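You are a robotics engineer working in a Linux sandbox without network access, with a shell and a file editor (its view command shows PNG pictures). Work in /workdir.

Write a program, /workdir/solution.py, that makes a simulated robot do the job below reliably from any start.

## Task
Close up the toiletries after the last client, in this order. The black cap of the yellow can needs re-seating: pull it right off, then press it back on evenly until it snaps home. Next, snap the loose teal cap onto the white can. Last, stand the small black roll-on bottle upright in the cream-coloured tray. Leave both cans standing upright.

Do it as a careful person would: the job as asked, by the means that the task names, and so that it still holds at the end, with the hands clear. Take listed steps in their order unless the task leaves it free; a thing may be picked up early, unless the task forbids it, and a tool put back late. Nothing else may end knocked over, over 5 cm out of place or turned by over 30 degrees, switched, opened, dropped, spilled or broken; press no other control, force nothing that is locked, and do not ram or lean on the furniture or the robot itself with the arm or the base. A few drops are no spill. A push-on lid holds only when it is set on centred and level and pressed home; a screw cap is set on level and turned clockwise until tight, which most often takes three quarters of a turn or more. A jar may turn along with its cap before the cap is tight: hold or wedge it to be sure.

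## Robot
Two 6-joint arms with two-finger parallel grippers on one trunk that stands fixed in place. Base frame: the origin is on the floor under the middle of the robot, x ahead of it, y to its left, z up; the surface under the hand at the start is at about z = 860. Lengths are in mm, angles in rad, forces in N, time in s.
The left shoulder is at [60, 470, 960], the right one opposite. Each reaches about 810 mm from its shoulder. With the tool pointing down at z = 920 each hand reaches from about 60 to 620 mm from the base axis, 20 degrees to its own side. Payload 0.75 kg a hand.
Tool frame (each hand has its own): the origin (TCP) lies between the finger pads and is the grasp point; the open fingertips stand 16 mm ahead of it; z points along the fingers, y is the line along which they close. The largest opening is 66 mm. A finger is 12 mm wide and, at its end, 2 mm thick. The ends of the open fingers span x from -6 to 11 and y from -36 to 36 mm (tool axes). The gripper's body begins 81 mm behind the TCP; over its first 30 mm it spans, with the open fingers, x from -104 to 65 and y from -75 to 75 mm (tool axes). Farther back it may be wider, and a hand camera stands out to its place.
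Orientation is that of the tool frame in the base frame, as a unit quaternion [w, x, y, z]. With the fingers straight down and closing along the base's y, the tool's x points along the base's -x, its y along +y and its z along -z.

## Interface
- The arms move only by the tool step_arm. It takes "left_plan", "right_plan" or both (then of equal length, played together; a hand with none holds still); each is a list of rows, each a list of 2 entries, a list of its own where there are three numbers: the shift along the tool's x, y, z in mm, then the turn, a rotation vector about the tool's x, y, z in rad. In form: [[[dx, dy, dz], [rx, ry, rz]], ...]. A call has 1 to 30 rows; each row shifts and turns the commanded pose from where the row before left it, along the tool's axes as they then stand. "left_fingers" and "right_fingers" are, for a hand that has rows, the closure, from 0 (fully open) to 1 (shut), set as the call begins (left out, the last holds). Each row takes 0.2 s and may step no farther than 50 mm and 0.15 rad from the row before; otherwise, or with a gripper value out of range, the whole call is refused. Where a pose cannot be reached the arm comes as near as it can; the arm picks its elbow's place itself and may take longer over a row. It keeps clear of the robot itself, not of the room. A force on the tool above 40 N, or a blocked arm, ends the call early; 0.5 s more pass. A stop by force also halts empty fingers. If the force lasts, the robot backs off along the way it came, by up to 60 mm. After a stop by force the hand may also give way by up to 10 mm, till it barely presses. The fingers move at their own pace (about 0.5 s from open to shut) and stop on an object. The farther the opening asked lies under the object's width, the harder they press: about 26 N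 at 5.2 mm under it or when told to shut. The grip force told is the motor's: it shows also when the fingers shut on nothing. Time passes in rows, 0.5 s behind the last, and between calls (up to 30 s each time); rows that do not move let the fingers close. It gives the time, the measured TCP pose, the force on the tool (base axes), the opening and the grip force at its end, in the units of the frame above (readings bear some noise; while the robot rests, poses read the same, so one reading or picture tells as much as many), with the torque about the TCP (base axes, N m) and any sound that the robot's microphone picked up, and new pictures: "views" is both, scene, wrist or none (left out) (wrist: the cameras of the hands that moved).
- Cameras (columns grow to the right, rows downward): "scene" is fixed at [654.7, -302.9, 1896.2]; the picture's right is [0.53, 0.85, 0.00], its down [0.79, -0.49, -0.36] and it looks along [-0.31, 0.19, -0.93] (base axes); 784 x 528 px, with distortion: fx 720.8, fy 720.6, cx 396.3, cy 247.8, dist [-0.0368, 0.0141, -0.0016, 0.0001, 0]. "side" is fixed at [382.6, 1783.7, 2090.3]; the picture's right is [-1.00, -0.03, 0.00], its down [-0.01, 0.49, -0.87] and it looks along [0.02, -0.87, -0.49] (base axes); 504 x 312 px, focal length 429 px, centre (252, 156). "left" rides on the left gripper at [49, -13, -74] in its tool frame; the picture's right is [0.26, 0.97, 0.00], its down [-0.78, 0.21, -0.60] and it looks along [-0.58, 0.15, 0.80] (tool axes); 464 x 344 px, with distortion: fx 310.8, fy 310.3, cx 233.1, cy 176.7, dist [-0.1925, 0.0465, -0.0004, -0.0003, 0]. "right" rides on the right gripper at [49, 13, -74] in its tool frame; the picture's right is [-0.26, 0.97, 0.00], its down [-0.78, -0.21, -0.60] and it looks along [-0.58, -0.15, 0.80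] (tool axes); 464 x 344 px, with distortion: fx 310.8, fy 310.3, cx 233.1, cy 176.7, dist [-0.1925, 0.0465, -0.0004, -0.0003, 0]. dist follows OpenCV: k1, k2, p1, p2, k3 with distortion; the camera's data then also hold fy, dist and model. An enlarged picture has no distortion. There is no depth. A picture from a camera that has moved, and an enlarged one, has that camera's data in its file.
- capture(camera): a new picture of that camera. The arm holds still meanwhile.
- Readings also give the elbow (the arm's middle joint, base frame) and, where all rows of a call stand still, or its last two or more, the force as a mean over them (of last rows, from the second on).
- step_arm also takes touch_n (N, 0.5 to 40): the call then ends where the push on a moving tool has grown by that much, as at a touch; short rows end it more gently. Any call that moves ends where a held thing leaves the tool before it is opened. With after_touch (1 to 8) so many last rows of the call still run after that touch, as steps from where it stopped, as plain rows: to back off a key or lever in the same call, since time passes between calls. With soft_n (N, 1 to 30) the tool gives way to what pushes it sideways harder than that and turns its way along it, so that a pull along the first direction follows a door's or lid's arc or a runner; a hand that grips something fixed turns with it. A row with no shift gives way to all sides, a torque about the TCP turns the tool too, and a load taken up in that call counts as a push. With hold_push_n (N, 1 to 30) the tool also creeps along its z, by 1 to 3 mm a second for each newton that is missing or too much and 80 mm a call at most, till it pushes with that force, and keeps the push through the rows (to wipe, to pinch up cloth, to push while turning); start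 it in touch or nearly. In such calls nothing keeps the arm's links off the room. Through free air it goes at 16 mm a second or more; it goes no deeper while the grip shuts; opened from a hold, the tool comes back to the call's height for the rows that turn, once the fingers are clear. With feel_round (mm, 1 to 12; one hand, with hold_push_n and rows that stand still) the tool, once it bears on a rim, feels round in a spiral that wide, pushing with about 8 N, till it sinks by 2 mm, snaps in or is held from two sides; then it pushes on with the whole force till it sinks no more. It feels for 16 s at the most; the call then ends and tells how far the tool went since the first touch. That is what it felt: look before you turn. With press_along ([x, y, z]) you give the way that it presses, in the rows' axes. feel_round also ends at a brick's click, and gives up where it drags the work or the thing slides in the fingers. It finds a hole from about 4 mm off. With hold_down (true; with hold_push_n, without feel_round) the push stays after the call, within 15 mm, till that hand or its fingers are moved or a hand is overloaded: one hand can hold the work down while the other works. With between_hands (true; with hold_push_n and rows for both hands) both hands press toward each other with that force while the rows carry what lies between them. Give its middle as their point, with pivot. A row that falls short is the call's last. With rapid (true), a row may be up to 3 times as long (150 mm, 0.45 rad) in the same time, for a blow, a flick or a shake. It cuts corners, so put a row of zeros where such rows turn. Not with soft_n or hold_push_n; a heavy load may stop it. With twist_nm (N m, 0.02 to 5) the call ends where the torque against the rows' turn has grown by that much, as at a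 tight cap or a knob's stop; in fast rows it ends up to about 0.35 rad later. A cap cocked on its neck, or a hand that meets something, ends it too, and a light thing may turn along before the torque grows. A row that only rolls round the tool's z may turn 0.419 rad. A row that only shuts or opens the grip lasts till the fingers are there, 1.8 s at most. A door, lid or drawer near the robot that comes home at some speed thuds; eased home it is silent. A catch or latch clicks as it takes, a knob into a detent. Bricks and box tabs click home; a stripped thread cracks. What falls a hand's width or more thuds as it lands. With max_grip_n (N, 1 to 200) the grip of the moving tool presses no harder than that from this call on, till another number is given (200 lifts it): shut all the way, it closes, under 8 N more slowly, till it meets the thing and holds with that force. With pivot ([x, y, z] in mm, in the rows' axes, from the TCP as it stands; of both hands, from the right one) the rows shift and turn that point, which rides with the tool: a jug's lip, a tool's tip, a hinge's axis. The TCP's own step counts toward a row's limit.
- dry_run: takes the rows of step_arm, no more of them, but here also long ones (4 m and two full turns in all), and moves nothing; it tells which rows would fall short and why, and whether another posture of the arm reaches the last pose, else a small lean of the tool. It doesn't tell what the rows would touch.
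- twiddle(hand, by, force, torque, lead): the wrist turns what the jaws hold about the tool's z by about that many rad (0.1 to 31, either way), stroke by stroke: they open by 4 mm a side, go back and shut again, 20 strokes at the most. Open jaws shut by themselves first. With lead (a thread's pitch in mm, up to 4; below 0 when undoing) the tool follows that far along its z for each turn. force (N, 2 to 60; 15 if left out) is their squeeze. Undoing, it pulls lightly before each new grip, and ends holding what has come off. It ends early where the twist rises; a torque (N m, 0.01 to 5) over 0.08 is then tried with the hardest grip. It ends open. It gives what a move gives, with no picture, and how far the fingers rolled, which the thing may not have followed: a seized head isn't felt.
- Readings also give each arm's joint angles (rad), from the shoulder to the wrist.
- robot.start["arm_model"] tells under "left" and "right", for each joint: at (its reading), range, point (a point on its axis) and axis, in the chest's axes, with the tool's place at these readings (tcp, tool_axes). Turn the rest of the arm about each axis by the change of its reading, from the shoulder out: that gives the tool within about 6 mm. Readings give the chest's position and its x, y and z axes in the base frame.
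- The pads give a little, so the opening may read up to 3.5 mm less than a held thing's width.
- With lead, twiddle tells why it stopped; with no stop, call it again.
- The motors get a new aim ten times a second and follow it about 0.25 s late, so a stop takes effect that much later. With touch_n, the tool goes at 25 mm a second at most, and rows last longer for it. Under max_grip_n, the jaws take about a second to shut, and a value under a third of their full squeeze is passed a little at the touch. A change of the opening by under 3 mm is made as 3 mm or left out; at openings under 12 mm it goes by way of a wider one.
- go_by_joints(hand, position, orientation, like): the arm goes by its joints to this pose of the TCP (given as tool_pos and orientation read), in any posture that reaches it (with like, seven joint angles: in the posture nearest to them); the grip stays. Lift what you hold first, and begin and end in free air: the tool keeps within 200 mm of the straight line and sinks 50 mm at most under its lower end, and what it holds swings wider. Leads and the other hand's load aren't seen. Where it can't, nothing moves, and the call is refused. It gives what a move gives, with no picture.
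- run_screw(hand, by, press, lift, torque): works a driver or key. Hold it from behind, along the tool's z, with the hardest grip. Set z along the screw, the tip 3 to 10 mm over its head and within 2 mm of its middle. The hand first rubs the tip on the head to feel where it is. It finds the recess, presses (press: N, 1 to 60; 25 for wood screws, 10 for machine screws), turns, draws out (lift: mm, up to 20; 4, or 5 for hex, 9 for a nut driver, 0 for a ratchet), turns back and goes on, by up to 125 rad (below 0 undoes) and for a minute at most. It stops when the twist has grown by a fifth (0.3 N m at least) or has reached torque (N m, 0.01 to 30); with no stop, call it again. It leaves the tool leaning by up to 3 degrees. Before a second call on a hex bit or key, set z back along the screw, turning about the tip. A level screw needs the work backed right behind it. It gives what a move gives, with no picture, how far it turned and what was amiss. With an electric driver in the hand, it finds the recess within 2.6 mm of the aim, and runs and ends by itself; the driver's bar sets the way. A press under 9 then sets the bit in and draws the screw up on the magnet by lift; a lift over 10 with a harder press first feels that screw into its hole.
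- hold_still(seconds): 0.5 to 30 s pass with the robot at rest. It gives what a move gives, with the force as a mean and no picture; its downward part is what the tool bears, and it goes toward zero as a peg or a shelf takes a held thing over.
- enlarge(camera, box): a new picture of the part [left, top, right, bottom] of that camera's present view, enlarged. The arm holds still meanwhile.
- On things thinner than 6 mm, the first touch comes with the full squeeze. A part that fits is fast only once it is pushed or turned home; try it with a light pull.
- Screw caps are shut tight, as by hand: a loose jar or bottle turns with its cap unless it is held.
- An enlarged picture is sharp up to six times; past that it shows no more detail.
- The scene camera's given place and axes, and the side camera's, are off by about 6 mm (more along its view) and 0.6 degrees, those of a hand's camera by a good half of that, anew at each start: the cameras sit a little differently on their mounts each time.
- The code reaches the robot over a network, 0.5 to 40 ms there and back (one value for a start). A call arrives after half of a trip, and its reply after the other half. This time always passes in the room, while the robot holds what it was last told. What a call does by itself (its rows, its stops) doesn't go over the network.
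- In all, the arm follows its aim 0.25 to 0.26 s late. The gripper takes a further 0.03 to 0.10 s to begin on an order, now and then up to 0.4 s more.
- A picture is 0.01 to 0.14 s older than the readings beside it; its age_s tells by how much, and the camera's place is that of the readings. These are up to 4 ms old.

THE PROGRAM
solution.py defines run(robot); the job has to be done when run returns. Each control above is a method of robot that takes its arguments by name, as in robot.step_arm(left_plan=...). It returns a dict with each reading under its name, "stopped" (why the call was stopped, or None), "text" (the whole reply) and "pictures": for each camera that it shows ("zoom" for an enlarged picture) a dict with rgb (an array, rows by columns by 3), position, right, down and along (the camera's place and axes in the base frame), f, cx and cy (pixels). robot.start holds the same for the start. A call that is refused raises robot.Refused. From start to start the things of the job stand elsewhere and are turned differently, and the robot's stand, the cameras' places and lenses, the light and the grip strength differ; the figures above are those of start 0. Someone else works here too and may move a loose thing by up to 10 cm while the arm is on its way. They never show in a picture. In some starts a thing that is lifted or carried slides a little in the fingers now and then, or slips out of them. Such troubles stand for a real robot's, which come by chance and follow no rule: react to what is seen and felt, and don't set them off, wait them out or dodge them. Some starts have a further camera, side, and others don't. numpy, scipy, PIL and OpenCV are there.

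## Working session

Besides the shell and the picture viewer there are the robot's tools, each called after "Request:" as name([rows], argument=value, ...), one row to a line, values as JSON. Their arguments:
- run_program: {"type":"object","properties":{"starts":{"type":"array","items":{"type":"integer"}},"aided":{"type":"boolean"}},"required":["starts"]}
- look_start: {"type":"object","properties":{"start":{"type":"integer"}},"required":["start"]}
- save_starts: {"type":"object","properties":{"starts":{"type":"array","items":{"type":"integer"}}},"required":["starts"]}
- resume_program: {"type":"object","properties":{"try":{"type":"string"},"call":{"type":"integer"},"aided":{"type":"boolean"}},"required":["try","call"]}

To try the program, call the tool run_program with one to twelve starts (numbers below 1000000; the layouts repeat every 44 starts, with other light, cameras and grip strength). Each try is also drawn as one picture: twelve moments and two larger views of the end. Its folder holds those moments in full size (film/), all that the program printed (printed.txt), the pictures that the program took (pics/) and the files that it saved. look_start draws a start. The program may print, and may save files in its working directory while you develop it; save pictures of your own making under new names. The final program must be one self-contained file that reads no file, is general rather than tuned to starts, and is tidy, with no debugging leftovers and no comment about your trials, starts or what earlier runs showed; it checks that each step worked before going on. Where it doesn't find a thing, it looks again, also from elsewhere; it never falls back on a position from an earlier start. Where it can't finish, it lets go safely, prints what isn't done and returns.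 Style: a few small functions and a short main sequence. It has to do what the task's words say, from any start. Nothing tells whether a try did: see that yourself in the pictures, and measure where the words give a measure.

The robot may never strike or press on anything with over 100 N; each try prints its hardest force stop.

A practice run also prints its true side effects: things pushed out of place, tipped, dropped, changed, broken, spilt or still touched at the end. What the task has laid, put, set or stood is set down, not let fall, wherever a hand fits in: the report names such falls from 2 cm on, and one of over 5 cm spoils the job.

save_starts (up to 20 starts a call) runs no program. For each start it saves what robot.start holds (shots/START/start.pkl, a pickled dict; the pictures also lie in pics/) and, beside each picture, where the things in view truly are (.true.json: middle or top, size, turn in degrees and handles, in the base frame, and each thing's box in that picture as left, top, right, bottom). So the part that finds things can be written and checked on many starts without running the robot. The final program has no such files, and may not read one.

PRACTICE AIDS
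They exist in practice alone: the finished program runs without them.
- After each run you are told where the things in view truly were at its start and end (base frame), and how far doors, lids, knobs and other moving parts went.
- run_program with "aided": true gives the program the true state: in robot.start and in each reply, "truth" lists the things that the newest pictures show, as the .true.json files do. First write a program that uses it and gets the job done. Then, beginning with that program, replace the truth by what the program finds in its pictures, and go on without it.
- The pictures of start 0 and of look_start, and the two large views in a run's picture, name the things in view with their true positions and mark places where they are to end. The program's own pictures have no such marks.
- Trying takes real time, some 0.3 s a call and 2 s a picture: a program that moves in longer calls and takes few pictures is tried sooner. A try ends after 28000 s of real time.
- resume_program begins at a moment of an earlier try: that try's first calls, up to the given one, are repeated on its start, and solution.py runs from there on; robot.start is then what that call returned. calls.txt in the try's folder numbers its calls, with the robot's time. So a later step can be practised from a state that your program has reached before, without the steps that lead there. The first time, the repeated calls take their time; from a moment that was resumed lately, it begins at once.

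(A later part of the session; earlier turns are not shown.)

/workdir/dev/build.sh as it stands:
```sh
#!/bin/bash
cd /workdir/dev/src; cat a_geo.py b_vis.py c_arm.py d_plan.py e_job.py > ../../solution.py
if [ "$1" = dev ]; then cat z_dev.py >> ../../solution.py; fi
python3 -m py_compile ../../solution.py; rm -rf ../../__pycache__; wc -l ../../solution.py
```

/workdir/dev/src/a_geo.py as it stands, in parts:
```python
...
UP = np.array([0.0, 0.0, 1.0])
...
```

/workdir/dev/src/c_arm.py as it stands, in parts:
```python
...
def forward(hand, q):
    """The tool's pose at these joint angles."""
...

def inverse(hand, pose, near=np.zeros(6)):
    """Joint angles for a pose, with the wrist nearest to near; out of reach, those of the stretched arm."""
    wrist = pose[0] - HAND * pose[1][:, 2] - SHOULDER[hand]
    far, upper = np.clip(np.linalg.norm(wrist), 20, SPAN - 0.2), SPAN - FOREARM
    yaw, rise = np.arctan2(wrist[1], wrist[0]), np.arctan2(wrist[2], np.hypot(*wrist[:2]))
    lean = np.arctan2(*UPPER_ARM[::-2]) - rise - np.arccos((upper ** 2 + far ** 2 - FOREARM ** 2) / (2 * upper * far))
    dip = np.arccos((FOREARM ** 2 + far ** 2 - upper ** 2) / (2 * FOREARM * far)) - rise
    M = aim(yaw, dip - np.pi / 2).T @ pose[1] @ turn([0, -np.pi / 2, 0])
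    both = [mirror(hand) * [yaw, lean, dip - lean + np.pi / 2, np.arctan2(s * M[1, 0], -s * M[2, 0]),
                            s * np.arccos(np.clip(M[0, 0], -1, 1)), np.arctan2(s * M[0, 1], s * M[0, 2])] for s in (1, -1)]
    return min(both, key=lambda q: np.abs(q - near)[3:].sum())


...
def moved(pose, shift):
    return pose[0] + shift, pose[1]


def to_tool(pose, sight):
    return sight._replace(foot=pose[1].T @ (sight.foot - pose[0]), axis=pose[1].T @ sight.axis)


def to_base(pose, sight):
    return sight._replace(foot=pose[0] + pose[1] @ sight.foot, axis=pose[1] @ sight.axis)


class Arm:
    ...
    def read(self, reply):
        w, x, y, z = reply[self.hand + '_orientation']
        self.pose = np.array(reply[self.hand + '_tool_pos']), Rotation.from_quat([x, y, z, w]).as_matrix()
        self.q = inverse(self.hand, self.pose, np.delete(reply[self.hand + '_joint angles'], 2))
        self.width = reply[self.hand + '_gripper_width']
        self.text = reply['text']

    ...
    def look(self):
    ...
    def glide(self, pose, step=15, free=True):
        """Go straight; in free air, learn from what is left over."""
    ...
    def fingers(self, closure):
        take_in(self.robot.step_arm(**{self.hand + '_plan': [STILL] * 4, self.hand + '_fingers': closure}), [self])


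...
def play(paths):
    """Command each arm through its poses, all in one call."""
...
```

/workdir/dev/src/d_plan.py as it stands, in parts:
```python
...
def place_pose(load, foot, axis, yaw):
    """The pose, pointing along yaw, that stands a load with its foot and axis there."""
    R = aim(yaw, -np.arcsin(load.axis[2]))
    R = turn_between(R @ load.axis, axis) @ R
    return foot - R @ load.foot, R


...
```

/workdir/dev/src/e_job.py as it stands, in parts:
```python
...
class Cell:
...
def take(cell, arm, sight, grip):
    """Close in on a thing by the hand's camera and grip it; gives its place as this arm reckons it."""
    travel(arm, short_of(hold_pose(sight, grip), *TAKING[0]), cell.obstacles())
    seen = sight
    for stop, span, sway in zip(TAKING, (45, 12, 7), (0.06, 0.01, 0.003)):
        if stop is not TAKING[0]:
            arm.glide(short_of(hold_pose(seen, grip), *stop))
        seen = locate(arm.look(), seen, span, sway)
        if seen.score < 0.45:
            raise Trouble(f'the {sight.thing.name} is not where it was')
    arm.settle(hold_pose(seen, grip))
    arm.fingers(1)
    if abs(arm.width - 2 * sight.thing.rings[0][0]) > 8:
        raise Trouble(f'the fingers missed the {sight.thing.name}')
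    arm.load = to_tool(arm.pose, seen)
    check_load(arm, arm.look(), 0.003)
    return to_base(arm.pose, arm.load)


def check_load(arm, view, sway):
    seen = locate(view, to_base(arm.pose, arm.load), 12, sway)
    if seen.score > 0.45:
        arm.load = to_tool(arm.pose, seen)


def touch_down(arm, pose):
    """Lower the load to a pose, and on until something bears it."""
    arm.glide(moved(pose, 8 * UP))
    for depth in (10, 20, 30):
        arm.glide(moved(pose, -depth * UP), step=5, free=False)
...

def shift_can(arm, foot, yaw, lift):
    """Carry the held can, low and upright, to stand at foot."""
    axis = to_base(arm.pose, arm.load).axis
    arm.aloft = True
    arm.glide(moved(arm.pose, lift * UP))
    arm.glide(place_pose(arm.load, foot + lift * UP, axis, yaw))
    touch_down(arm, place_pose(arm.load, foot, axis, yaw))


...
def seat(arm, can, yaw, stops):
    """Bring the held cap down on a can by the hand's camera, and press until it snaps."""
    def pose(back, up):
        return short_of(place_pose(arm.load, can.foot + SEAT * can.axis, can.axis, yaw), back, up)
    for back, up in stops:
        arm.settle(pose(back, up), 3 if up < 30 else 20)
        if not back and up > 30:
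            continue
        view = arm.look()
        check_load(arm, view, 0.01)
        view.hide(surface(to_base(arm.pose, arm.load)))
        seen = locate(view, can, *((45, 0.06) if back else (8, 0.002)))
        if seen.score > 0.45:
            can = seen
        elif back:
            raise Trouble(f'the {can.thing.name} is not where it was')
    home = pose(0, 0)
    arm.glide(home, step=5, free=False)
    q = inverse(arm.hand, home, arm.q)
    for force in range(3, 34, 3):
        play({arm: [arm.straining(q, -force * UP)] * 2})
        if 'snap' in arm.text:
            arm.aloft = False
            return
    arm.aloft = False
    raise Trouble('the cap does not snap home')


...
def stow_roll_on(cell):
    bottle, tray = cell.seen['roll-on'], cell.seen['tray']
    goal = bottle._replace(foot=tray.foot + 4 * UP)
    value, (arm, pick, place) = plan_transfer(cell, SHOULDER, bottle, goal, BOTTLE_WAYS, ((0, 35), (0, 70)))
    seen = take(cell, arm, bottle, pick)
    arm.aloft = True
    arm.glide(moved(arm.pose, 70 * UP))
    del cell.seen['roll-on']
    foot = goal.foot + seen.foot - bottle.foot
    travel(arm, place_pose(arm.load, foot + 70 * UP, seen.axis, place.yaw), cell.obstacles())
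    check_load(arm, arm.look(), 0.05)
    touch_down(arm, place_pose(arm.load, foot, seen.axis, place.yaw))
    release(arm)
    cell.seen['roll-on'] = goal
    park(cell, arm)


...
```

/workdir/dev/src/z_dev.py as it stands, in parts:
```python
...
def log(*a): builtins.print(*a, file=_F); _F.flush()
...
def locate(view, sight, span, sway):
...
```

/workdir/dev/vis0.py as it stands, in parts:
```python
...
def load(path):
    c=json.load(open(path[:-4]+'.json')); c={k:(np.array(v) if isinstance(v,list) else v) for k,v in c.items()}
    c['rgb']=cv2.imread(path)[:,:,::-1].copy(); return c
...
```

```bash
cd /workdir; cat runs/011_start2/out.txt | cut -c1-220; ls runs/011_start2; cat dev/tab.py; python3 dev/tab.py | head -50
```

```text
      TRUE Y(511,-78,z860,t0) W(506,45,z860,t0) Ro(262,-512,z860,t0) Bc(511,-78,z1011,t0) Tr(496,-322,z860,t0) Tc(390,130,z860,t0)
  1 _j.jump                t=3 l [  59.2  218.3 1148.8] q5=1.85 F=[ 0. -3.  9.] w=66.0 e=[-0.8 -1.7 -1.2]
  2 _j.jump                t=4 r [  60.8 -217.5 1148.1] q5=1.85 F=[ 0. 12.  9.] w=66.0 e=[ 0.8  2.5 -1.9]
   SURVEY yellow can* [518. -86.] 0.60 | teal cap [396. 120.] 0.63 | tray [ 509. -333.] 0.77 | roll-on [ 273. -518.] 0.48 | white can [514.  38.] 0.43 |
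   PLAN hold (23.3 ((right h100/y20/p12 [-80.  20.   0.] 0.5 20) h24/y-65/p42))
  4 _j.jump                t=16 r [ 433.9 -117.9 1144.3] q5=-0.63 F=[-0. -1.  4.] w=66.0 e=[ 0.3 -1.2 -3.8]
  5 _j.jump                t=18 r [ 434.1 -117.3  988.4] q5=-0.78 F=[1. 2. 6.] w=66.0 e=[ 0.5 -0.6 -1.6]
      SEE d00 yellow can s=0.70 top=[ 507.7  -67.3 1036.1] d=[-10.4  18.6   1.1] tilt=[-1.7  1.1]
  7 _g.glide               t=20 r [467.2 -84.3 970.3] q5=-0.77 F=[ -8. -10.   3.] w=66.0 e=[-0.4 -0.4 -2.8] r=0.5
      SEE d01 yellow can s=0.72 top=[ 506.2  -68.  1035.1] d=[-1.5 -0.6 -0.9] tilt=[-1.7  1.3]
  9 _g.glide               t=21 r [497.2 -73.5 960.9] q5=-0.73 F=[-10. -11.   3.] w=66.0 e=[-0.   0.2 -1.3] r=0.7
      SEE d02 yellow can s=0.68 top=[ 507.4  -68.6 1035.9] d=[ 1.2 -0.6  0.8] tilt=[-1.8  1.4]
 11 _g.glide               t=22 r [509.9 -70.  960.7] q5=-0.72 F=[-9. -9.  3.] w=66.0 e=[ 0.1  0.5 -0.3] r=0.2
 12 take.fingers           t=24 r [510.5 -69.5 960.8] q5=-0.72 F=[-6. -6.  4.] w=46.9
      SEE d03 yellow can s=0.69 top=[ 507.2  -68.5 1034.9] d=[-0.2  0.1 -1. ] tilt=[-1.8  1.5]
 14 _g.glide               t=25 r [510.2 -69.8 983.6] q5=-0.68 F=[ 1.  1. -3.] w=46.5 e=[-0.3 -0.3  2.8] r=0.4
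 15 _g.glide               t=27 r [433.8 -51.  983.7] q5=-0.75 F=[10. 13.  0.] w=46.3 e=[ 3.4 -1.6  2.9] r=0.7
 16 _g.glide               t=28 r [433.5 -50.8 983.5] q5=-0.78 F=[ 3. -3. 13.] w=46.3 e=[ 3.1 -1.4 14.7] r=2.2
 17 _g.glide               t=30 r [433.7 -49.4 983.4] q5=-0.82 F=[-1. -7. 30.] w=46.1 e=[ 3.3 -0.  32.6] r=3.8
 18 touch_down.relax       t=31 r [433.8 -49.6 983.4] q5=-0.82 F=[4. 3. 5.] w=46.1
 19 _j.jump                t=32 l [ 400.5   15.4 1144.9] q5=0.92 F=[-13.  13.  -8.] w=66.0 e=[ 0.7 -0.1 -3.9]
 20 _j.jump                t=33 l [ 400.3   14.8 1064.5] q5=0.65 F=[ 15. -17.   4.] w=66.0 e=[ 0.5 -0.7 -0.5]
      TRUE Y(434,-58,z860,t1) Bc(435,-57,z1011,t1)
      SEE d04 yellow can s=0.74 top=[ 437.9  -54.1 1037.4] d=[-0.3 11.8  2.4] tilt=[3.5 1.6]
 22 _g.glide               t=35 l [ 421.2  -11.1 1044.8] q5=0.69 F=[-14.  16.  -6.] w=66.0 e=[-0.   1.2 -4.6] r=0.5
      SEE d05 yellow can s=0.70 top=[ 438.6  -54.5 1037.8] d=[ 0.7 -0.4  0.5] tilt=[3.  1.3]
 24 _g.glide               t=37 l [ 433.3  -43.5 1037.8] q5=0.72 F=[-14.  19.  -6.] w=66.0 e=[-0.8 -0.1 -2. ] r=0.4
      TRUE Y(434,-59,z860,t1) Bc(434,-58,z1011,t1)
      SEE d06 yellow can s=0.66 top=[ 437.7  -53.  1037.2] d=[-0.9  1.5 -0.7] tilt=[3.  1.3]
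 26 _g.glide               t=38 l [ 437.9  -53.  1036.7] q5=0.73 F=[-16.  20.  -7.] w=66.0 e=[ 0.2 -0.  -0.5] r=0.4
 27 take.fingers           t=39 l [ 437.9  -54.4 1036.2] q5=0.73 F=[-1.  1.  6.] w=56.6
      TRUE Bc(435,-58,z1011,t1)
      SEE d07 yellow can s=0.68 top=[ 437.6  -53.1 1037.2] d=[-0.1 -0.1 -0. ] tilt=[3.  1.3]
 29 eat_black_cap.pull_off t=40 l [ 439.   -55.3 1043.3] q5=0.72 F=[-1.  1. -6.] w=56.6 r [433.9 -49.9 983.1] q5=-0.81 F=[ 1.  1. 20.] w=46.1 heard: pop
 30 eat_black_cap.pull_off t=41 r [433.8 -49.9 983.1] q5=-0.81 F=[ 3. -0. 18.] w=46.1
 31 _g.glide               t=42 l [ 438.8  -54.6 1095.5] q5=0.92 F=[-19.  22. -11.] w=56.6 e=[ 0.9 -0.2 -0.7] r=0.4
 32 _g.glide               t=44 l [ 437.9  -56.1 1056.8] q5=0.78 F=[ 19. -24.   6.] w=56.6 e=[ 0.  -1.7  3.6] r=0.7
 33 _g.glide               t=44 l [ 437.3  -53.4 1054.2] q5=0.79 F=[ 14. -17.   0.] w=56.6 e=[-0.6  1.   1. ] r=0.3
      TRUE Y(434,-59,z860,t0) Bc(434,-57,z1029,t0)
      SEE d08 black cap s=0.72 top=[ 437.5  -53.2 1055.4] d=[ 0.5 -1.1  0.2] tilt=[3.  1.1]
      SEE d09 yellow can s=0.79 top=[ 435.   -53.9 1018.2] d=[-1.6 -0.3  1. ] tilt=[3.  1.3]
 35 _g.glide               t=45 l [ 435.4  -54.9 1045.9] q5=0.75 F=[ 21. -23.   6.] w=56.6 e=[-0.4 -1.2  1. ] r=0.5
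      TRUE Bc(432,-59,z1021,t1)
      SEE d10 black cap s=0.69 top=[ 435.7  -54.7 1047.1] d=[ 0. -0.  0.] tilt=[2.8 1.8]
      SEE d11 yellow can s=0.81 top=[ 435.5  -53.7 1017.7] d=[ 0.5  0.2 -0.4] tilt=[3.  1.3]
 37 _g.glide               t=47 l [ 437.1  -54.6 1037.3] q5=0.73 F=[ 3. -4.  8.] w=56.6 e=[ 0.8 -1.1  0.8] r=0.3
 38 reseat_black_cap.seat  t=48 l [ 436.8  -54.6 1037. ] q5=0.74 F=[ 1. -2.  8.] w=56.6
 39 reseat_black_cap.seat  t=48 l [ 436.6  -54.4 1036.9] q5=0.74 F=[ 11. -14.  17.] w=56.6
 40 reseat_black_cap.seat  t=49 l [ 436.3  -54.1 1036.5] q5=0.74 F=[ 13. -15.  20.] w=56.6
 41 reseat_black_cap.seat  t=50 l [ 435.   -53.5 1036. ] q5=0.75 F=[ 18. -23.  28.] w=56.6 heard: snap
 42 release.relax          t=51 l [ 434.6  -53.  1036.1] q5=0.75 F=[-10.  11. -10.] w=56.6
 43 release.fingers        t=53 l [ 434.6  -52.8 1036.4] q5=0.75 F=[-7.  6. -4.] w=66.0
 44 _g.glide               t=54 l [ 415.6   -6.  1085.6] q5=0.81 F=[ 15. -18.   4.] w=66.0 e=[ 0.4 -0.4  1.3] r=0.4
 45 _j.jump                t=56 l [ 417.3   -5.8 1145. ] q5=1.03 F=[-17.  17. -14.] w=66.0 e=[ 1.7  0.2 -5. ]
 46 _j.jump                t=57 l [  60.7  217.  1148.3] q5=1.86 F=[  0. -13.   9.] w=66.0 e=[ 0.7 -3.  -1.7]
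 47 _g.glide               t=58 r [429.6 -48.1 984.4] q5=-0.76 F=[-0. -1. -7.] w=46.1 e=[ -4.2   1.8 -18.7] r=2.5
 48 _g.glide               t=60 r [500.8 -66.  982.9] q5=-0.77 F=[-8. -8.  5.] w=46.1 e=[-4.2  6.5  2.3] r=0.9
 49 _g.glide               t=61 r [501.7 -67.  982.8] q5=-0.80 F=[ 2.  7. 13.] w=46.0 e=[-3.3  5.5 14.2] r=2.1
 50 _g.glide               t=63 r [503.2 -67.3 982.5] q5=-0.83 F=[-2.  6. 26.] w=46.0 e=[-1.8  5.2 31.9] r=3.9
 51 touch_down.relax       t=64 r [503.2 -67.3 982.6] q5=-0.83 F=[2. 6. 2.] w=45.9
 52 release.relax          t=65 r [503.2 -67.3 982.6] q5=-0.83 F=[2. 5. 3.] w=45.9
 53 release.fingers        t=67 r [503.1 -67.4 982.4] q5=-0.83 F=[ 1.  2. -1.] w=65.9
 54 _g.glide               t=69 r [440.7 -98.3 976.4] q5=-0.95 F=[ 9. 11. -8.] w=65.9 e=[  3.   -6.3 -10.3] r=1.8
 55 _j.jump                t=70 r [ 440.8  -99.4 1150.6] q5=-0.69 F=[ 0.  1. -8.] w=65.9 e=[ 0.1 -1.1  0.6]
 56 _j.jump                t=74 r [  60.3 -218.4 1149.1] q5=1.86 F=[ 2.  3. -6.] w=65.9 e=[ 0.3  1.6 -0.9]
      TRUE Y(495,-75,z860,t0)
   SURVEY yellow can* [504. -82.] 0.61 | teal cap [396. 119.] 0.63 | tray [ 508. -331.] 0.77 | roll-on [ 273. -518.] 0.48 | white can [514.  38.] 0.43 |
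   PLAN transfer (27.2 (left h25/y-66/p42 h25/y-44/p42))
 58 _j.jump                t=81 l [ 359.6  201.3 1148. ] q5=0.98 F=[ 1. -2.  8.] w=66.0 e=[ 0.1 -0.1 -0.3]
 59 _j.jump                t=84 l [359.  201.3 914.4] q5=-0.48 F=[ 0. -2.  5.] w=66.0 e=[-0.5 -0.1 -0.6]
      TRUE Bc(495,-75,z1011,t0)
      SEE d12 teal cap s=0.83 top=[404.3 134.6 888.4] d=[ 8.6 15.5  4.4] tilt=[1.4 1.8]
 61 _g.glide               t=86 l [385.9 176.2 901.1] q5=-0.49 F=[-11.   7.   3.] w=66.0 e=[-1.5 -0.1 -0.3] r=0.4
      SEE d13 teal cap s=0.76 top=[403.1 134.9 888.2] d=[-1.1  0.4 -0.2] tilt=[1.2 1.7]
 63 _g.glide               t=87 l [398.9 147.2 890.3] q5=-0.45 F=[-11.   9.   4.] w=66.0 e=[ 0.3  1.1 -0.9] r=0.3
      SEE d14 teal cap s=0.74 top=[401.6 135.1 887.6] d=[-1.5  0.2 -0.6] tilt=[1.2 1.7]
 65 _g.glide               t=88 l [400.6 134.8 887.9] q5=-0.43 F=[-10.  10.   4.] w=66.0 e=[-1.  -0.3 -0.7] r=0.8
 66 take.fingers           t=89 l [401.3 134.1 887.9] q5=-0.43 F=[-10.   8.   4.] w=53.0
      SEE d15 teal cap s=0.75 top=[400.9 134.9 887.2] d=[-0.7 -0.2 -0.4] tilt=[1.2 1.7]
 68 _g.glide               t=91 l [401.3 134.1 927.6] q5=-0.45 F=[ -1.   0. -10.] w=53.0 e=[ 0.   0.  -0.3] r=0.2
Traceback (most recent call last):
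  File "solution.py", line 943, in run
    try: _run(_Robot(robot))
         ~~~~^^^^^^^^^^^^^^^
  File "solution.py", line 868, in run
    fit_teal_cap(cell)
    ~~~~~~~~~~~~^^^^^^
  File "solution.py", line 837, in fit_teal_cap
    travel(arm, short_of(place_pose(arm.load, on_top(can).foot, UP, place.yaw), *SEATING[0]), cell.obstacles())
    ~~~~~~^^^^^^^^^^^^^^^^^^^^^^^^^^^^^^^^^^^^^^^^^^^^^^^^^^^^^^^^^^^^^^^^^^^^^^^^^^^^^^^^^^^^^^^^^^^^^^^^^^^^^
  File "solution.py", line 683, in travel
    arm.jump(pose)
    ~~~~~~~~^^^^^^
  File "solution.py", line 926, in _j
    _jump(self, pose, *a, **k); _F.seek(_F.tell() - 1); log(f' e={self.pose[0] - pose[0]}')
    ~~~~~^^^^^^^^^^^^^^^^^^^^^
  File "solution.py", line 434, in jump
    reply = self.robot.go_by_joints(hand=self.hand, position=p.tolist(), orientation=[w, x, y, z],
  File "solution.py", line 895, in call
    r = getattr(s.r, name)(**kw); _N[0] += 1
Refused: it found no way there; nothing moved

cpu 19
calls.txt
d00.jpg
d01.jpg
d02.jpg
d03.jpg
d04.jpg
d05.jpg
d06.jpg
d07.jpg
d08.jpg
d09.jpg
d10.jpg
d11.jpg
d12.jpg
d13.jpg
d14.jpg
d15.jpg
film
film.png
out.txt
pics
printed.txt
solution.py
v00.pkl
v01.pkl
v02.pkl
v03.pkl
v04.pkl
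v05.pkl
v06.pkl
v07.pkl
v08.pkl
v09.pkl
v10.pkl
v11.pkl
v12.pkl
v13.pkl
v14.pkl
v15.pkl
import json,glob,pickle,sys,os
for s in sorted(int(x) for x in os.listdir('shots')):
    T={}
    for f in glob.glob(f'shots/{s}/pics/*.true.json'):
        for t in json.load(open(f))['things']:
            if 'centre' in t: T[t['name']]=t
    st=pickle.load(open(f'shots/{s}/start.pkl','rb'))
    def g(n):
        t=T.get(n)
        return f"{t['centre'][0]:4.0f},{t['centre'][1]:5.0f},{t['centre'][2]:4.0f} {t['size'][0]:.0f}x{t['size'][2]:.0f}" if t else '-'
    print(s,'|',g('mousse can'),'|',g('mousse cap'),'|',g('dry shampoo can'),'|',g('dry shampoo cap'),'|',g('roll on bottle'),'|',g('sorting tray'),T.get('sorting tray',{}).get('yaw'), 'side' in st['pictures'], [n for n in T if n not in ('mousse can','mousse cap','dry shampoo can','dry shampoo cap','roll on bottle','sorting tray')])
0 |  574, -105, 950 50x180 |  574, -105,1035 58x49 |  540,   73, 950 50x180 |  390,  230, 884 58x49 |  465, -360, 904 42x88 |  395, -156, 882 170x45 103.0 True ['bath sponge', 'glass cloth', 'rechargeable battery']
1 |  563, -109, 950 50x180 |  563, -109,1035 58x49 |  412,  149, 950 50x180 |  390,  230, 884 58x49 |  361, -334, 904 42x88 |  346, -145, 882 170x45 47.0 True ['bath sponge', 'glass cloth', 'rechargeable battery']
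2 |  511,  -78, 950 50x180 |  511,  -78,1035 58x49 |  506,   45, 950 50x180 |  390,  130, 884 58x49 |  262, -512, 904 42x88 |  496, -322, 882 170x45 -178.0 True ['pumice stone', 'teal gel nail stand', 'red gel nail stand']
3 |  475,    0, 950 50x180 |  475,    0,1035 58x49 |  528,  115, 950 50x180 |  440,  230, 884 58x49 |  484, -339, 904 42x88 |  492, -204, 882 170x45 -92.0 True ['bath sponge', 'glass cloth']
4 |  476,   21, 950 50x180 |  476,   21,1035 58x49 |  575,   84, 950 50x180 |  440,  180, 884 58x49 |  351, -544, 904 42x88 |  384, -277, 882 170x45 -103.0 True ['bath sponge']
5 |  592,  -96, 950 50x180 |  592,  -96,1035 58x49 |  592,   98, 950 50x180 |  440,  180, 884 58x49 |  386, -344, 904 42x88 |  554, -265, 882 170x45 -41.0 True ['bath sponge', 'teal gel nail stand']
6 |  553,   -1, 950 50x180 |  553,   -1,1035 58x49 |  603,  177, 950 50x180 |  490,  230, 884 58x49 |  483, -300, 904 42x88 |  461, -163, 882 170x45 88.0 True ['bath sponge']
7 |  614, -135, 950 50x180 |  614, -135,1035 58x49 |  630,   22, 950 50x180 |  490,  180, 884 58x49 |  387, -474, 904 42x88 |  428, -260, 882 170x45 163.0 True ['bath sponge']
8 |  418,  -55, 950 50x180 |  418,  -55,1035 58x49 |  464,   66, 950 50x180 |  390,  130, 884 58x49 |  319, -400, 904 42x88 |  497, -287, 882 170x45 43.0 True ['wax tin', 'rechargeable battery']
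9 |  591,  -56, 950 50x180 |  591,  -56,1035 58x49 |  472,   71, 950 50x180 |  440,  180, 884 58x49 |  315, -544, 904 42x88 |  381, -252, 882 170x45 -160.0 True ['bath sponge']
10 |  523,  -78, 950 50x180 |  523,  -78,1035 58x49 |  514,   35, 950 50x180 |  390,  180, 884 58x49 |  262, -359, 904 42x88 |  515, -291, 882 170x45 78.0 True ['bath sponge', 'wax tin', 'rechargeable battery']
11 |  500,  -81, 950 50x180 |  500,  -81,1035 58x49 |  534,   94, 950 50x180 |  390,  230, 884 58x49 |  320, -416, 904 42x88 |  388, -246, 882 170x45 3.0 True ['bath sponge', 'glass cloth', 'rechargeable battery']
12 |  605,  -94, 950 50x180 |  605,  -94,1035 58x49 |  582,   49, 950 50x180 |  440,  130, 884 58x49 |  321, -492, 904 42x88 |  581, -359, 882 170x45 -85.0 True []
13 |  519,   43, 950 50x180 |  519,   43,1035 58x49 |  512,  118, 950 50x180 |  390,  230, 884 58x49 |  316, -317, 904 42x88 |  532, -241, 882 170x45 171.0 True ['bath sponge', 'glass cloth']
14 |  460, -140, 950 50x180 |  460, -140,1035 58x49 |  473,    3, 950 50x180 | - |  336, -559, 904 42x88 |  406, -310, 882 170x45 -177.0 True ['bath sponge']
15 |  546,  -86, 950 50x180 |  546,  -86,1035 58x49 |  502,  109, 950 50x180 |  390,  130, 884 58x49 |  299, -593, 904 42x88 |  345, -301, 882 170x45 120.0 True ['bath sponge', 'pumice stone', 'teal gel nail stand', 'red gel nail stand', 'electric toothbrush']
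16 |  442, -107, 950 50x180 |  442, -107,1035 58x49 |  408,   90, 950 50x180 |  390,  180, 884 58x49 |  315, -446, 904 42x88 |  328, -267, 882 170x45 -170.0 True ['teal gel nail stand', 'bath sponge', 'pumice stone', 'red gel nail stand', 'nail polish bottle']
17 |  603,  -72, 950 50x180 |  603,  -72,1035 58x49 |  596,  151, 950 50x180 |  490,  180, 884 58x49 |  522, -406, 904 42x88 |  647, -244, 882 170x45 -84.0 True []
18 |  497,  -67, 950 50x180 |  497,  -67,1035 58x49 |  571,   18, 950 50x180 |  440,  180, 884 58x49 |  347, -407, 904 42x88 |  592, -255, 882 170x45 -103.0 True ['bath sponge']
19 |  454,  -71, 950 50x180 |  454,  -71,1035 58x49 |  486,   84, 950 50x180 |  390,  230, 884 58x49 |  313, -418, 904 42x88 |  388, -241, 882 170x45 -96.0 True ['bath sponge', 'glass cloth', 'rechargeable battery']
20 |  663,   47, 950 50x180 |  663,   47,1035 58x49 |  650,  158, 950 50x180 |  490,  230, 884 58x49 |  409, -408, 904 42x88 | - None True ['bath sponge']
21 |  583, -116, 950 50x180 |  583, -116,1035 58x49 |  509,  -16, 950 50x180 | - |  376, -480, 904 42x88 |  400, -288, 882 170x45 103.0 True []
22 |  510, -119, 950 50x180 |  510, -119,1035 58x49 |  578,  163, 950 50x180 |  490,  180, 884 58x49 |  466, -409, 904 42x88 |  484, -282, 882 170x45 -90.0 True []
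23 |  611, -146, 950 50x180 |  611, -146,1035 58x49 |  476,   54, 950 50x180 |  440,  180, 884 58x49 |  392, -383, 904 42x88 |  435, -231, 882 170x45 -6.0 True ['bath sponge']
24 |  460, -141, 950 50x180 |  460, -141,1035 58x49 |  573,   56, 950 50x180 |  440,  180, 884 58x49 |  316, -445, 904 42x88 |  464, -287, 882 170x45 -86.0 True ['bath sponge', 'teal gel nail stand']
25 |  466, -132, 950 50x180 |  466, -132,1035 58x49 |  492,   -7, 950 50x180 |  440,  180, 884 58x49 |  425, -398, 904 42x88 |  460, -270, 882 170x45 -90.0 True ['bath sponge']
26 |  442,   18, 950 50x180 |  442,   18,1035 58x49 |  493,  185, 950 50x180 |  390,  230, 884 58x49 |  276, -450, 904 42x88 |  465, -193, 882 170x45 66.0 True ['bath sponge', 'glass cloth', 'rechargeable battery']
27 |  465,  -92, 950 50x180 |  465,  -92,1035 58x49 |  535,  116, 950 50x180 |  440,  180, 884 58x49 |  323, -507, 904 42x88 |  418, -257, 882 170x45 179.0 True []
28 |  537,  -92, 950 50x180 |  537,  -92,1035 58x49 |  451,  -29, 950 50x180 |  390,  180, 884 58x49 |  301, -357, 904 42x88 |  508, -268, 882 170x45 163.0 True ['bath sponge', 'rechargeable battery', 'wax tin']
29 |  487, -112, 950 50x180 |  487, -112,1035 58x49 |  576,  146, 950 50x180 |  440,  180, 884 58x49 |  326, -472, 904 42x88 |  443, -273, 882 170x45 -107.0 True ['bath sponge', 'teal gel nail stand']
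30 |  516,  -10, 950 50x180 |  516,  -10,1035 58x49 |  561,   94, 950 50x180 |  390,  180, 884 58x49 |  313, -437, 904 42x88 |  540, -275, 882 170x45 30.0 True ['wax tin', 'rechargeable battery']
31 |  535,   19, 950 50x180 |  535,   19,1035 58x49 |  537,  158, 950 50x180 |  440,  180, 884 58x49 |  477, -374, 904 42x88 |  450, -204, 882 170x45 -54.0 True []
32 |  564, -127, 950 50x180 |  564, -127,1035 58x49 |  508,   71, 950 50x180 |  440,  230, 884 58x49 |  324, -423, 904 42x88 |  358, -183, 882 170x45 2.0 True ['bath sponge', 'teal gel nail stand', 'glass cloth']
33 |  469,   70, 950 50x180 |  469,   70,1035 58x49 |  463,  147, 950 50x180 |  440,  230, 884 58x49 |  380, -515, 904 42x88 |  462, -148, 882 170x45 31.0 True ['bath sponge', 'glass cloth']
34 |  570,   23, 950 50x180 |  570,   23,1035 58x49 |  486,  128, 950 50x180 |  440,  230, 884 58x49 |  383, -500, 904 42x88 |  451, -194, 882 170x45 -109.0 True ['bath sponge', 'glass cloth']
35 |  622, -129, 950 50x180 |  622, -129,1035 58x49 |  668,  136, 950 50x180 |  490,  230, 884 58x49 |  410, -497, 904 42x88 |  413, -220, 882 170x45 -24.0 True ['bath sponge']
36 |  582, -176, 950 50x180 |  582, -176,1035 58x49 |  510,   -6, 950 50x180 |  440,  180, 884 58x49 |  520, -430, 904 42x88 |  378, -259, 882 170x45 180.0 True ['bath sponge', 'teal gel nail stand']
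37 |  614,  -18, 950 50x180 |  614,  -18,1035 58x49 |  588,   85, 950 50x180 |  490,  180, 884 58x49 |  415, -466, 904 42x88 |  600, -244, 882 170x45 116.0 True []
38 |  450,   -6, 950 50x180 |  450,   -6,1035 58x49 |  506,  119, 950 50x180 |  390,  180, 884 58x49 |  325, -409, 904 42x88 |  532, -228, 882 170x45 79.0 True ['rechargeable battery', 'wax tin', 'bath sponge', 'electric toothbrush']
39 |  555,  -26, 950 50x180 |  555,  -26,1035 58x49 |  578,   76, 950 50x180 |  440,  230, 884 58x49 |  419, -357, 904 42x88 |  560, -240, 882 170x45 -92.0 True ['bath sponge', 'glass cloth']
40 |  536,  -63, 950 50x180 |  536,  -63,1035 58x49 |  455,   72, 950 50x180 |  440,  180, 884 58x49 |  340, -544, 904 42x88 |  387, -268, 882 170x45 -8.0 True ['bath sponge', 'teal gel nail stand']
41 |  561,  -43, 950 50x180 |  561,  -43,1035 58x49 |  430,   65, 950 50x180 |  390,  230, 884 58x49 |  390, -353, 904 42x88 |  309, -169, 882 170x45 95.0 True ['bath sponge', 'glass cloth', 'rechargeable battery']
42 |  538, -118, 950 50x180 |  538, -118,1035 58x49 |  471,   26, 950 50x180 |  440,  180, 884 58x49 |  397, -397, 904 42x88 |  364, -165, 882 170x45 -82.0 True ['bath sponge']
43 |  562,  -91, 950 50x180 |  562,  -91,1035 58x49 |  533,  161, 950 50x180 |  440,  180, 884 58x49 |  336, -425, 904 42x88 |  552, -244, 882 170x45 175.0 True []
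44 |  574, -105, 950 50x180 |  574, -105,1035 58x49 |  540,   73, 950 50x180 |  390,  230, 884 58x49 |  465, -360, 904 42x88 |  395, -156, 882 170x45 103.0 True ['bath sponge', 'glass cloth', 'rechargeable battery']
45 |  563, -109, 950 50x180 |  563, -109,1035 58x49 |  412,  149, 950 50x180 |  390,  230, 884 58x49 |  361, -334, 904 42x88 |  346, -145, 882 170x45 47.0 True ['bath sponge', 'glass cloth', 'rechargeable battery']
46 |  511,  -78, 950 50x180 |  511,  -78,1035 58x49 |  506,   45, 950 50x180 |  390,  130, 884 58x49 |  262, -512, 904 42x88 |  496, -322, 882 170x45 -178.0 True ['wax tin', 'rechargeable battery']
47 |  475,    0, 950 50x180 |  475,    0,1035 58x49 |  528,  115, 950 50x180 |  440,  230, 884 58x49 |  484, -339, 904 42x88 |  492, -204, 882 170x45 -92.0 True ['bath sponge', 'glass cloth']
48 |  476,   21, 950 50x180 |  476,   21,1035 58x49 |  575,   84, 950 50x180 |  440,  180, 884 58x49 |  351, -544, 904 42x88 |  384, -277, 882 170x45 -103.0 True []
49 |  592,  -96, 950 50x180 |  592,  -96,1035 58x49 |  592,   98, 950 50x180 |  440,  180, 884 58x49 |  386, -344, 904 42x88 |  554, -265, 882 170x45 -41.0 True []
```

View /workdir/start0/pics/000_scene.png

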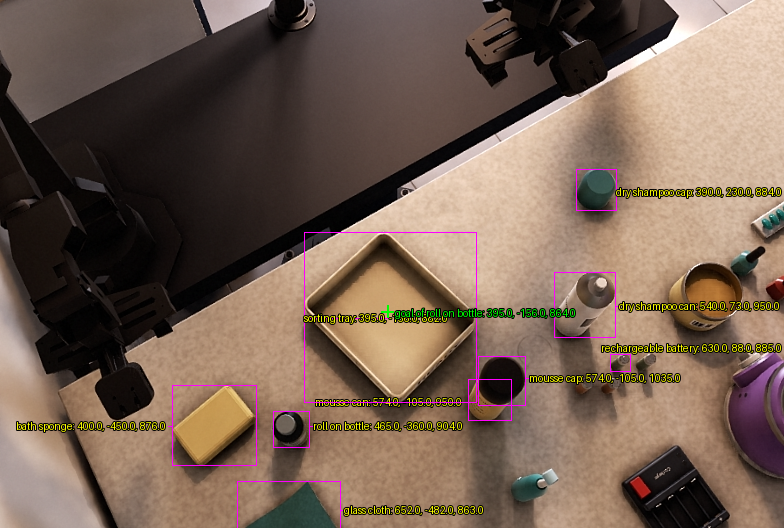

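```bash
cd /workdir/dev/src && python3 - <<'E'
import re
p='c_arm.py'; s=open(p).read()
s=s.replace('''def inverse(hand, pose, near=np.zeros(6)):
    """Joint angles for a pose, with the wrist nearest to near; out of reach, those of the stretched arm."""
''','''def inverse(hand, pose, near=None):
    """Joint angles for a pose; out of reach, those of the stretched arm.

    The wrist is set nearest to near, or else by the tool's pitch alone, so that it never flips with a load.
    """
''')
s=s.replace('''    return min(both, key=lambda q: np.abs(q - near)[3:].sum())
''','''    return both[int(pose[1][2, 2] > -0.4)] if near is None else min(both, key=lambda q: np.abs(q - near)[3:].sum())
''')
s=s.replace('''        reply = self.robot.go_by_joints(hand=self.hand, position=p.tolist(), orientation=[w, x, y, z],
                                        like=np.insert(q, 2, 0).tolist())
        self.command = p, R
''','''        try:
            reply = self.robot.go_by_joints(hand=self.hand, position=p.tolist(), orientation=[w, x, y, z],
                                            like=np.insert(q, 2, 0).tolist())
        except self.robot.Refused:
            steps = int(np.abs(q - self.q).max() / 0.1) + 2
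            return play({self: [forward(self.hand, q) for q in np.linspace(self.q, q, steps)[1:]]})
        self.command = p, R
''')
open(p,'w').write(s)

p='e_job.py'; s=open(p).read()
s=s.replace('''    check_load(arm, arm.look(), 0.003)
    return to_base(arm.pose, arm.load)


def check_load(arm, view, sway):
    seen = locate(view, to_base(arm.pose, arm.load), 12, sway)
    if seen.score > 0.45:
        arm.load = to_tool(arm.pose, seen)


def touch_down(arm, pose):
    """Lower the load to a pose, and on until something bears it."""
    arm.glide(moved(pose, 8 * UP))
''','''    check_load(arm, 8, 0.003)
    return to_base(arm.pose, arm.load)


def check_load(arm, span=28, sway=0.06):
    """See how the load lies in the fingers now; gives the view."""
    view = arm.look()
    seen = locate(view, to_base(arm.pose, arm.load), span, sway)
    if seen.score > 0.45:
        arm.load = to_tool(arm.pose, seen)
    return view


def lift(arm, height):
    """Raise the load by height, even if it slides in the fingers."""
    z = to_base(arm.pose, arm.load).foot[2] + height
    arm.aloft = True
    for _ in range(3):
        arm.glide(moved(arm.pose, height * UP))
        check_load(arm)
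        height = z - to_base(arm.pose, arm.load).foot[2]
        if height < 7:
            break


def touch_down(arm, pose):
    """Lower the load to a pose, and on until something bears it."""
    arm.glide(moved(pose, 8 * UP), free=False)
''')
s=s.replace('''def shift_can(arm, foot, yaw, lift):
    """Carry the held can, low and upright, to stand at foot."""
    axis = to_base(arm.pose, arm.load).axis
    arm.aloft = True
    arm.glide(moved(arm.pose, lift * UP))
    arm.glide(place_pose(arm.load, foot + lift * UP, axis, yaw))
''','''def shift_can(arm, foot, yaw, height):
    """Carry the held can, low and upright, to stand at foot."""
    axis = to_base(arm.pose, arm.load).axis
    lift(arm, height)
    arm.glide(place_pose(arm.load, foot + height * UP, axis, yaw), free=False)
    check_load(arm)
''')
s=s.replace('''        view = arm.look()
        check_load(arm, view, 0.01)
''','''        view = check_load(arm, *((20, 0.06) if back else (12, 0.02)))
''')
s=s.replace('''    arm.aloft = True
    arm.glide(moved(arm.pose, 40 * UP))
''','''    lift(arm, 40)
''')
s=s.replace('''    arm.aloft = True
    arm.glide(moved(arm.pose, 70 * UP))
''','''    lift(arm, 70)
''')
s=s.replace("    check_load(arm, arm.look(), 0.05)\n","    check_load(arm)\n")
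open(p,'w').write(s)

p='z_dev.py'; s=open(p).read()
s=s.replace("            r = getattr(s.r, name)(**kw); _N[0] += 1\n","""            try: r = getattr(s.r, name)(**kw); _N[0] += 1
            except s.Refused as e: _N[0] += 1; log(f'{_N[0]:3d} REFUSED', name, e); raise
""")
open(p,'w').write(s)
E
cd /workdir; dev/build.sh dev; cat dev/t10.py; cd dev; (timeout 550 python3 t10.py 0 > /tmp/p0.txt 2>&1 &) ; timeout 550 python3 t10.py 1 > /tmp/p1.txt 2>&1; sleep 5; cat /tmp/p0.txt /tmp/p1.txt | sort -n | cut -c1-200
```

```text
966 ../../solution.py
import sys,time,types; sys.path.insert(0,'/workdir/dev')
exec(''.join(open('/workdir/dev/src/'+f).read() for f in ('a_geo.py','b_vis.py','c_arm.py','d_plan.py','e_job.py')))
from kin import truth,start
np.set_printoptions(precision=0,suppress=True,linewidth=200)
FIX={14:{'dry shampoo cap':(440,130)},21:{'dry shampoo cap':(440,130)},20:{'sorting tray':(636,-201)}}
def mk(s):
    T=truth(s); c=Cell.__new__(Cell); c.arms={h:types.SimpleNamespace(hand=h,load=None) for h in SHOULDER}; c.seen={}
    for n,th in (('mousse can',YELLOW_CAN),('dry shampoo can',WHITE_OPEN),('dry shampoo cap',TEAL_CAP),('roll on bottle',ROLL_ON),('sorting tray',TRAY)):
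        t=T.get(n) or dict(centre=FIX[s][n],yaw=20)
        c.seen[th.name]=Sight(1,th,np.r_[t['centre'][:2],860.],heading(t['yaw']*DEG) if th is TRAY else UP)
    return c
def g(hand,foot,grip): return f'h{grip.height:.0f} p{grip.pitch/DEG:.0f} s{(grip.yaw-bearing(hand,foot))/DEG:.0f}'
if __name__=='__main__':
  for s in range(int(sys.argv[1]),44,2):
    cell=mk(s); can=cell.seen['yellow can']; t0=time.time()
    def plan_work(hand, can, beside):
        return plan_best([(cost, (pitch * DEG,)) for cost, height, pitch in CAP_WAYS if height == 25],
                         lambda pitch: plan_grip(hand, on_top(can), 24, pitch, TAKING + PULLING, cell.obstacles(can), beside))
    v,(h,grip)=plan_hold(cell,can,plan_work)
    o=f'{s:2d} {time.time()-t0:4.1f}s Y {v:3.0f} {h.arm.hand[0]} {g(h.arm.hand,can.foot,h.grip)} {h.shift[:2]} l{h.lift} {g(OTHER[h.arm.hand],can.foot+h.shift,grip)}'
    can, cap = cell.seen['white can'], cell.seen['teal cap']
    v,(arm,pick,place)=plan_transfer(cell, SHOULDER, cap, on_top(can), CAP_WAYS, SEATING)
    o+=f' | T {v:3.0f} {arm.hand[0]} {g(arm.hand,cap.foot,pick)} {g(arm.hand,can.foot,place)}'
    bottle, tray = cell.seen['roll-on'], cell.seen['tray']; goal = bottle._replace(foot=tray.foot + 4 * UP)
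    v,(arm,pick,place)=plan_transfer(cell, SHOULDER, bottle, goal, BOTTLE_WAYS, ((0, 35), (0, 70)))
    o+=f' | R {v:3.0f} {arm.hand[0]} {g(arm.hand,bottle.foot,pick)} {g(arm.hand,goal.foot,place)}'
    print(o,flush=True)
 0 10.9s Y  21 l h120 p18 s10 [-20.   0.] l20 h24 p42 s20 | T  27 l h25 p42 s-20 h25 p42 s0 | R  27 r h48 p80 s0 h48 p80 s20
 1 13.9s Y  22 l h120 p6 s10 [ 0. 20.] l20 h24 p42 s20 | T  27 l h25 p42 s-20 h25 p42 s0 | R  27 r h48 p70 s30 h48 p70 s0
 2  6.6s Y  24 r h100 p18 s-10 [-80.   0.] l20 h24 p42 s0 | T  27 l h25 p42 s-20 h25 p42 s0 | R  28 r h48 p80 s0 h48 p80 s0
 3  0.5s Y  27 l h100 p12 s20 [0. 0.] l20 h24 p42 s20 | T  27 l h25 p42 s-20 h25 p42 s0 | R  25 r h48 p90 s70 h48 p90 s20
 4  0.1s Y  30 r h100 p12 s0 [0. 0.] l20 h24 p42 s0 | T  22 l h25 p38 s-10 h25 p38 s-40 | R  28 r h48 p80 s0 h48 p80 s10
 5 20.2s Y  22 r h120 p12 s0 [-80.  80.] l20 h24 p42 s0 | T  27 l h25 p42 s-20 h25 p42 s0 | R  27 r h48 p70 s0 h48 p70 s-30
 6  0.2s Y  29 l h100 p12 s0 [0. 0.] l20 h24 p38 s0 | T  27 l h25 p42 s-20 h25 p42 s0 | R  25 r h48 p90 s70 h48 p90 s10
 7 19.6s Y  20 r h120 p12 s0 [-100.  120.] l20 h24 p42 s0 | T   8 l h25 p30 s-10 h25 p30 s0 | R  28 r h48 p80 s0 h48 p80 s-10
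 8  0.1s Y  29 r h100 p12 s0 [0. 0.] l20 h24 p42 s10 | T  27 l h25 p42 s-20 h25 p42 s0 | R  28 r h48 p80 s0 h48 p80 s0
 9 46.6s Y  18 r h120 p12 s0 [-140.  -20.] l20 h24 p38 s10 | T  27 l h25 p42 s-20 h25 p42 s0 | R  28 r h48 p80 s0 h48 p80 s0
10  5.6s Y  22 r h120 p12 s0 [-100.    0.] l20 h24 p42 s0 | T  27 l h25 p42 s-20 h25 p42 s0 | R  27 r h48 p80 s0 h48 p80 s20
11  0.1s Y  29 l h100 p6 s0 [0. 0.] l20 h24 p42 s0 | T  27 l h25 p42 s-20 h25 p42 s0 | R  27 r h48 p70 s30 h48 p70 s0
12 11.6s Y  23 r h100 p12 s0 [-120.   60.] l20 h24 p42 s0 | T  27 l h25 p42 s-20 h25 p42 s0 | R  26 r h48 p90 s0 h48 p90 s40
13  2.8s Y  24 r h100 p18 s30 [-80. -20.] l20 h24 p42 s0 | T  24 l h25 p42 s-20 h25 p42 s-30 | R  29 r h48 p70 s0 h48 p70 s0
14  0.6s Y  26 l h100 p12 s30 [0. 0.] l20 h24 p42 s30 | T  27 l h25 p42 s-20 h25 p42 s0 | R  28 r h48 p80 s0 h48 p80 s0
15  1.6s Y  26 l h100 p12 s20 [0. 0.] l20 h24 p42 s30 | T  27 l h25 p42 s-20 h25 p42 s0 | R  25 r h48 p90 s0 h48 p90 s-50
16  0.3s Y  27 l h100 p12 s20 [0. 0.] l20 h24 p42 s20 | T  27 l h25 p42 s-20 h25 p42 s0 | R  25 r h48 p90 s-50 h48 p90 s0
17 12.4s Y  23 l h100 p0 s0 [-20.  20.] l20 h24 p38 s10 | T  27 l h25 p42 s-20 h25 p42 s0 | R  20 r h48 p60 s0 h48 p60 s40
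18  1.8s Y  26 l h100 p6 s20 [0. 0.] l20 h24 p42 s20 | T  21 l h25 p38 s-10 h25 p38 s-20 | R  27 r h48 p70 s0 h48 p70 s20
19  0.1s Y  30 l h100 p12 s10 [0. 0.] l20 h24 p42 s0 | T  27 l h25 p42 s-20 h25 p42 s0 | R  28 r h48 p80 s0 h48 p80 s10
20  4.5s Y   7 r h120 p0 s0 [-40.   0.] l20 h24 p34 s0 | T  27 l h25 p42 s-20 h25 p42 s0 | R  24 r h48 p60 s0 h48 p60 s0
21 36.7s Y  18 r h120 p12 s10 [-160.   20.] l20 h24 p38 s0 | T  27 l h25 p42 s-20 h25 p42 s0 | R  26 r h48 p90 s0 h48 p90 s30
22  0.2s Y  29 l h100 p18 s-20 [0. 0.] l20 h24 p42 s0 | T  27 l h25 p42 s20 h25 p42 s0 | R  19 r h48 p70 s80 h48 p70 s30
23 48.0s Y   8 r h120 p12 s0 [-160.   80.] l70 h24 p42 s10 | T  27 l h25 p42 s-20 h25 p42 s0 | R  25 r h48 p90 s60 h48 p90 s0
24  0.2s Y  29 l h100 p6 s0 [0. 0.] l20 h24 p42 s0 | T  27 l h25 p42 s-20 h25 p42 s0 | R  25 r h48 p80 s0 h48 p80 s60
25  0.6s Y  24 l h100 p12 s30 [0. 0.] l20 h24 p42 s30 | T  27 l h25 p42 s-20 h25 p42 s0 | R  20 r h48 p70 s80 h48 p70 s40
26  0.1s Y  30 l h100 p12 s10 [0. 0.] l20 h24 p42 s0 | T  27 l h25 p42 s-20 h25 p42 s0 | R  28 r h48 p70 s0 h48 p70 s0
27  0.0s Y  29 l h100 p6 s0 [0. 0.] l20 h24 p42 s0 | T  27 l h25 p42 s-20 h25 p42 s0 | R  28 r h48 p70 s0 h48 p70 s0
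28 45.0s Y  13 r h120 p12 s30 [-160.  -40.] l70 h24 p38 s0 | T  27 l h25 p42 s-20 h25 p42 s0 | R  28 r h48 p80 s0 h48 p80 s0
29  0.0s Y  29 l h100 p6 s0 [0. 0.] l20 h24 p42 s0 | T  27 l h25 p42 s-20 h25 p42 s0 | R  27 r h48 p70 s0 h48 p70 s10
30  0.6s Y  27 r h100 p12 s0 [-20.   0.] l20 h24 p42 s0 | T  27 l h25 p42 s-20 h25 p42 s-10 | R  28 r h48 p80 s0 h48 p80 s0
31  5.2s Y  24 r h120 p12 s0 [-20.   0.] l20 h24 p42 s0 | T  27 l h25 p42 s-20 h25 p42 s0 | R  25 r h48 p90 s-40 h48 p90 s-50
32 27.2s Y  17 r h120 p12 s0 [-120.  100.] l20 h24 p42 s10 | T  27 l h25 p42 s-20 h25 p42 s0 | R  28 r h48 p80 s0 h48 p80 s0
33  3.2s Y  22 r h120 p18 s20 [-60. -40.] l20 h24 p42 s0 | T  25 l h25 p42 s-20 h25 p42 s-30 | R  28 r h48 p80 s0 h48 p80 s0
34 21.1s Y  20 r h120 p12 s-10 [-120.  -40.] l20 h24 p42 s0 | T  27 l h25 p42 s-20 h25 p42 s0 | R  28 r h48 p70 s0 h48 p70 s0
35 19.0s Y  20 r h120 p12 s0 [-100.  120.] l20 h24 p42 s0 | T  23 l h25 p38 s-10 h25 p38 s0 | R  27 r h48 p80 s0 h48 p80 s-20
36 21.6s Y  17 r h120 p12 s0 [-160.  100.] l20 h24 p42 s0 | T  27 l h25 p42 s-20 h25 p42 s0 | R  28 r h48 p80 s10 h48 p80 s0
37 11.2s Y  22 r h120 p12 s10 [-100.    0.] l20 h24 p42 s0 | T  27 l h25 p42 s-20 h25 p42 s0 | R  24 r h48 p70 s0 h48 p70 s-50
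38  0.1s Y  29 l h100 p18 s10 [0. 0.] l20 h24 p42 s0 | T  27 l h25 p42 s-20 h25 p42 s0 | R  27 r h48 p80 s0 h48 p80 s10
39  5.0s Y  24 r h120 p12 s0 [-60.  20.] l20 h24 p42 s0 | T  27 l h25 p42 s-20 h25 p42 s-10 | R  27 r h48 p70 s0 h48 p70 s30
40 26.4s Y  21 r h120 p12 s0 [-100.    0.] l20 h24 p42 s10 | T  27 l h25 p42 s-20 h25 p42 s0 | R  28 r h48 p80 s0 h48 p80 s0
41 34.9s Y  20 r h100 p12 s30 [  0. 100.] l20 h24 p42 s-20 | T  27 l h25 p42 s-20 h25 p42 s0 | R  28 r h48 p70 s0 h48 p70 s10
42 12.0s Y  11 r h120 p12 s0 [-140.  -20.] l70 h24 p34 s0 | T  27 l h25 p42 s-20 h25 p42 s0 | R  27 r h48 p70 s0 h48 p70 s20
43  2.3s Y  25 l h100 p6 s0 [-40.  20.] l20 h24 p42 s0 | T  27 l h25 p42 s-20 h25 p42 s0 | R  28 r h48 p80 s0 h48 p80 s0
```

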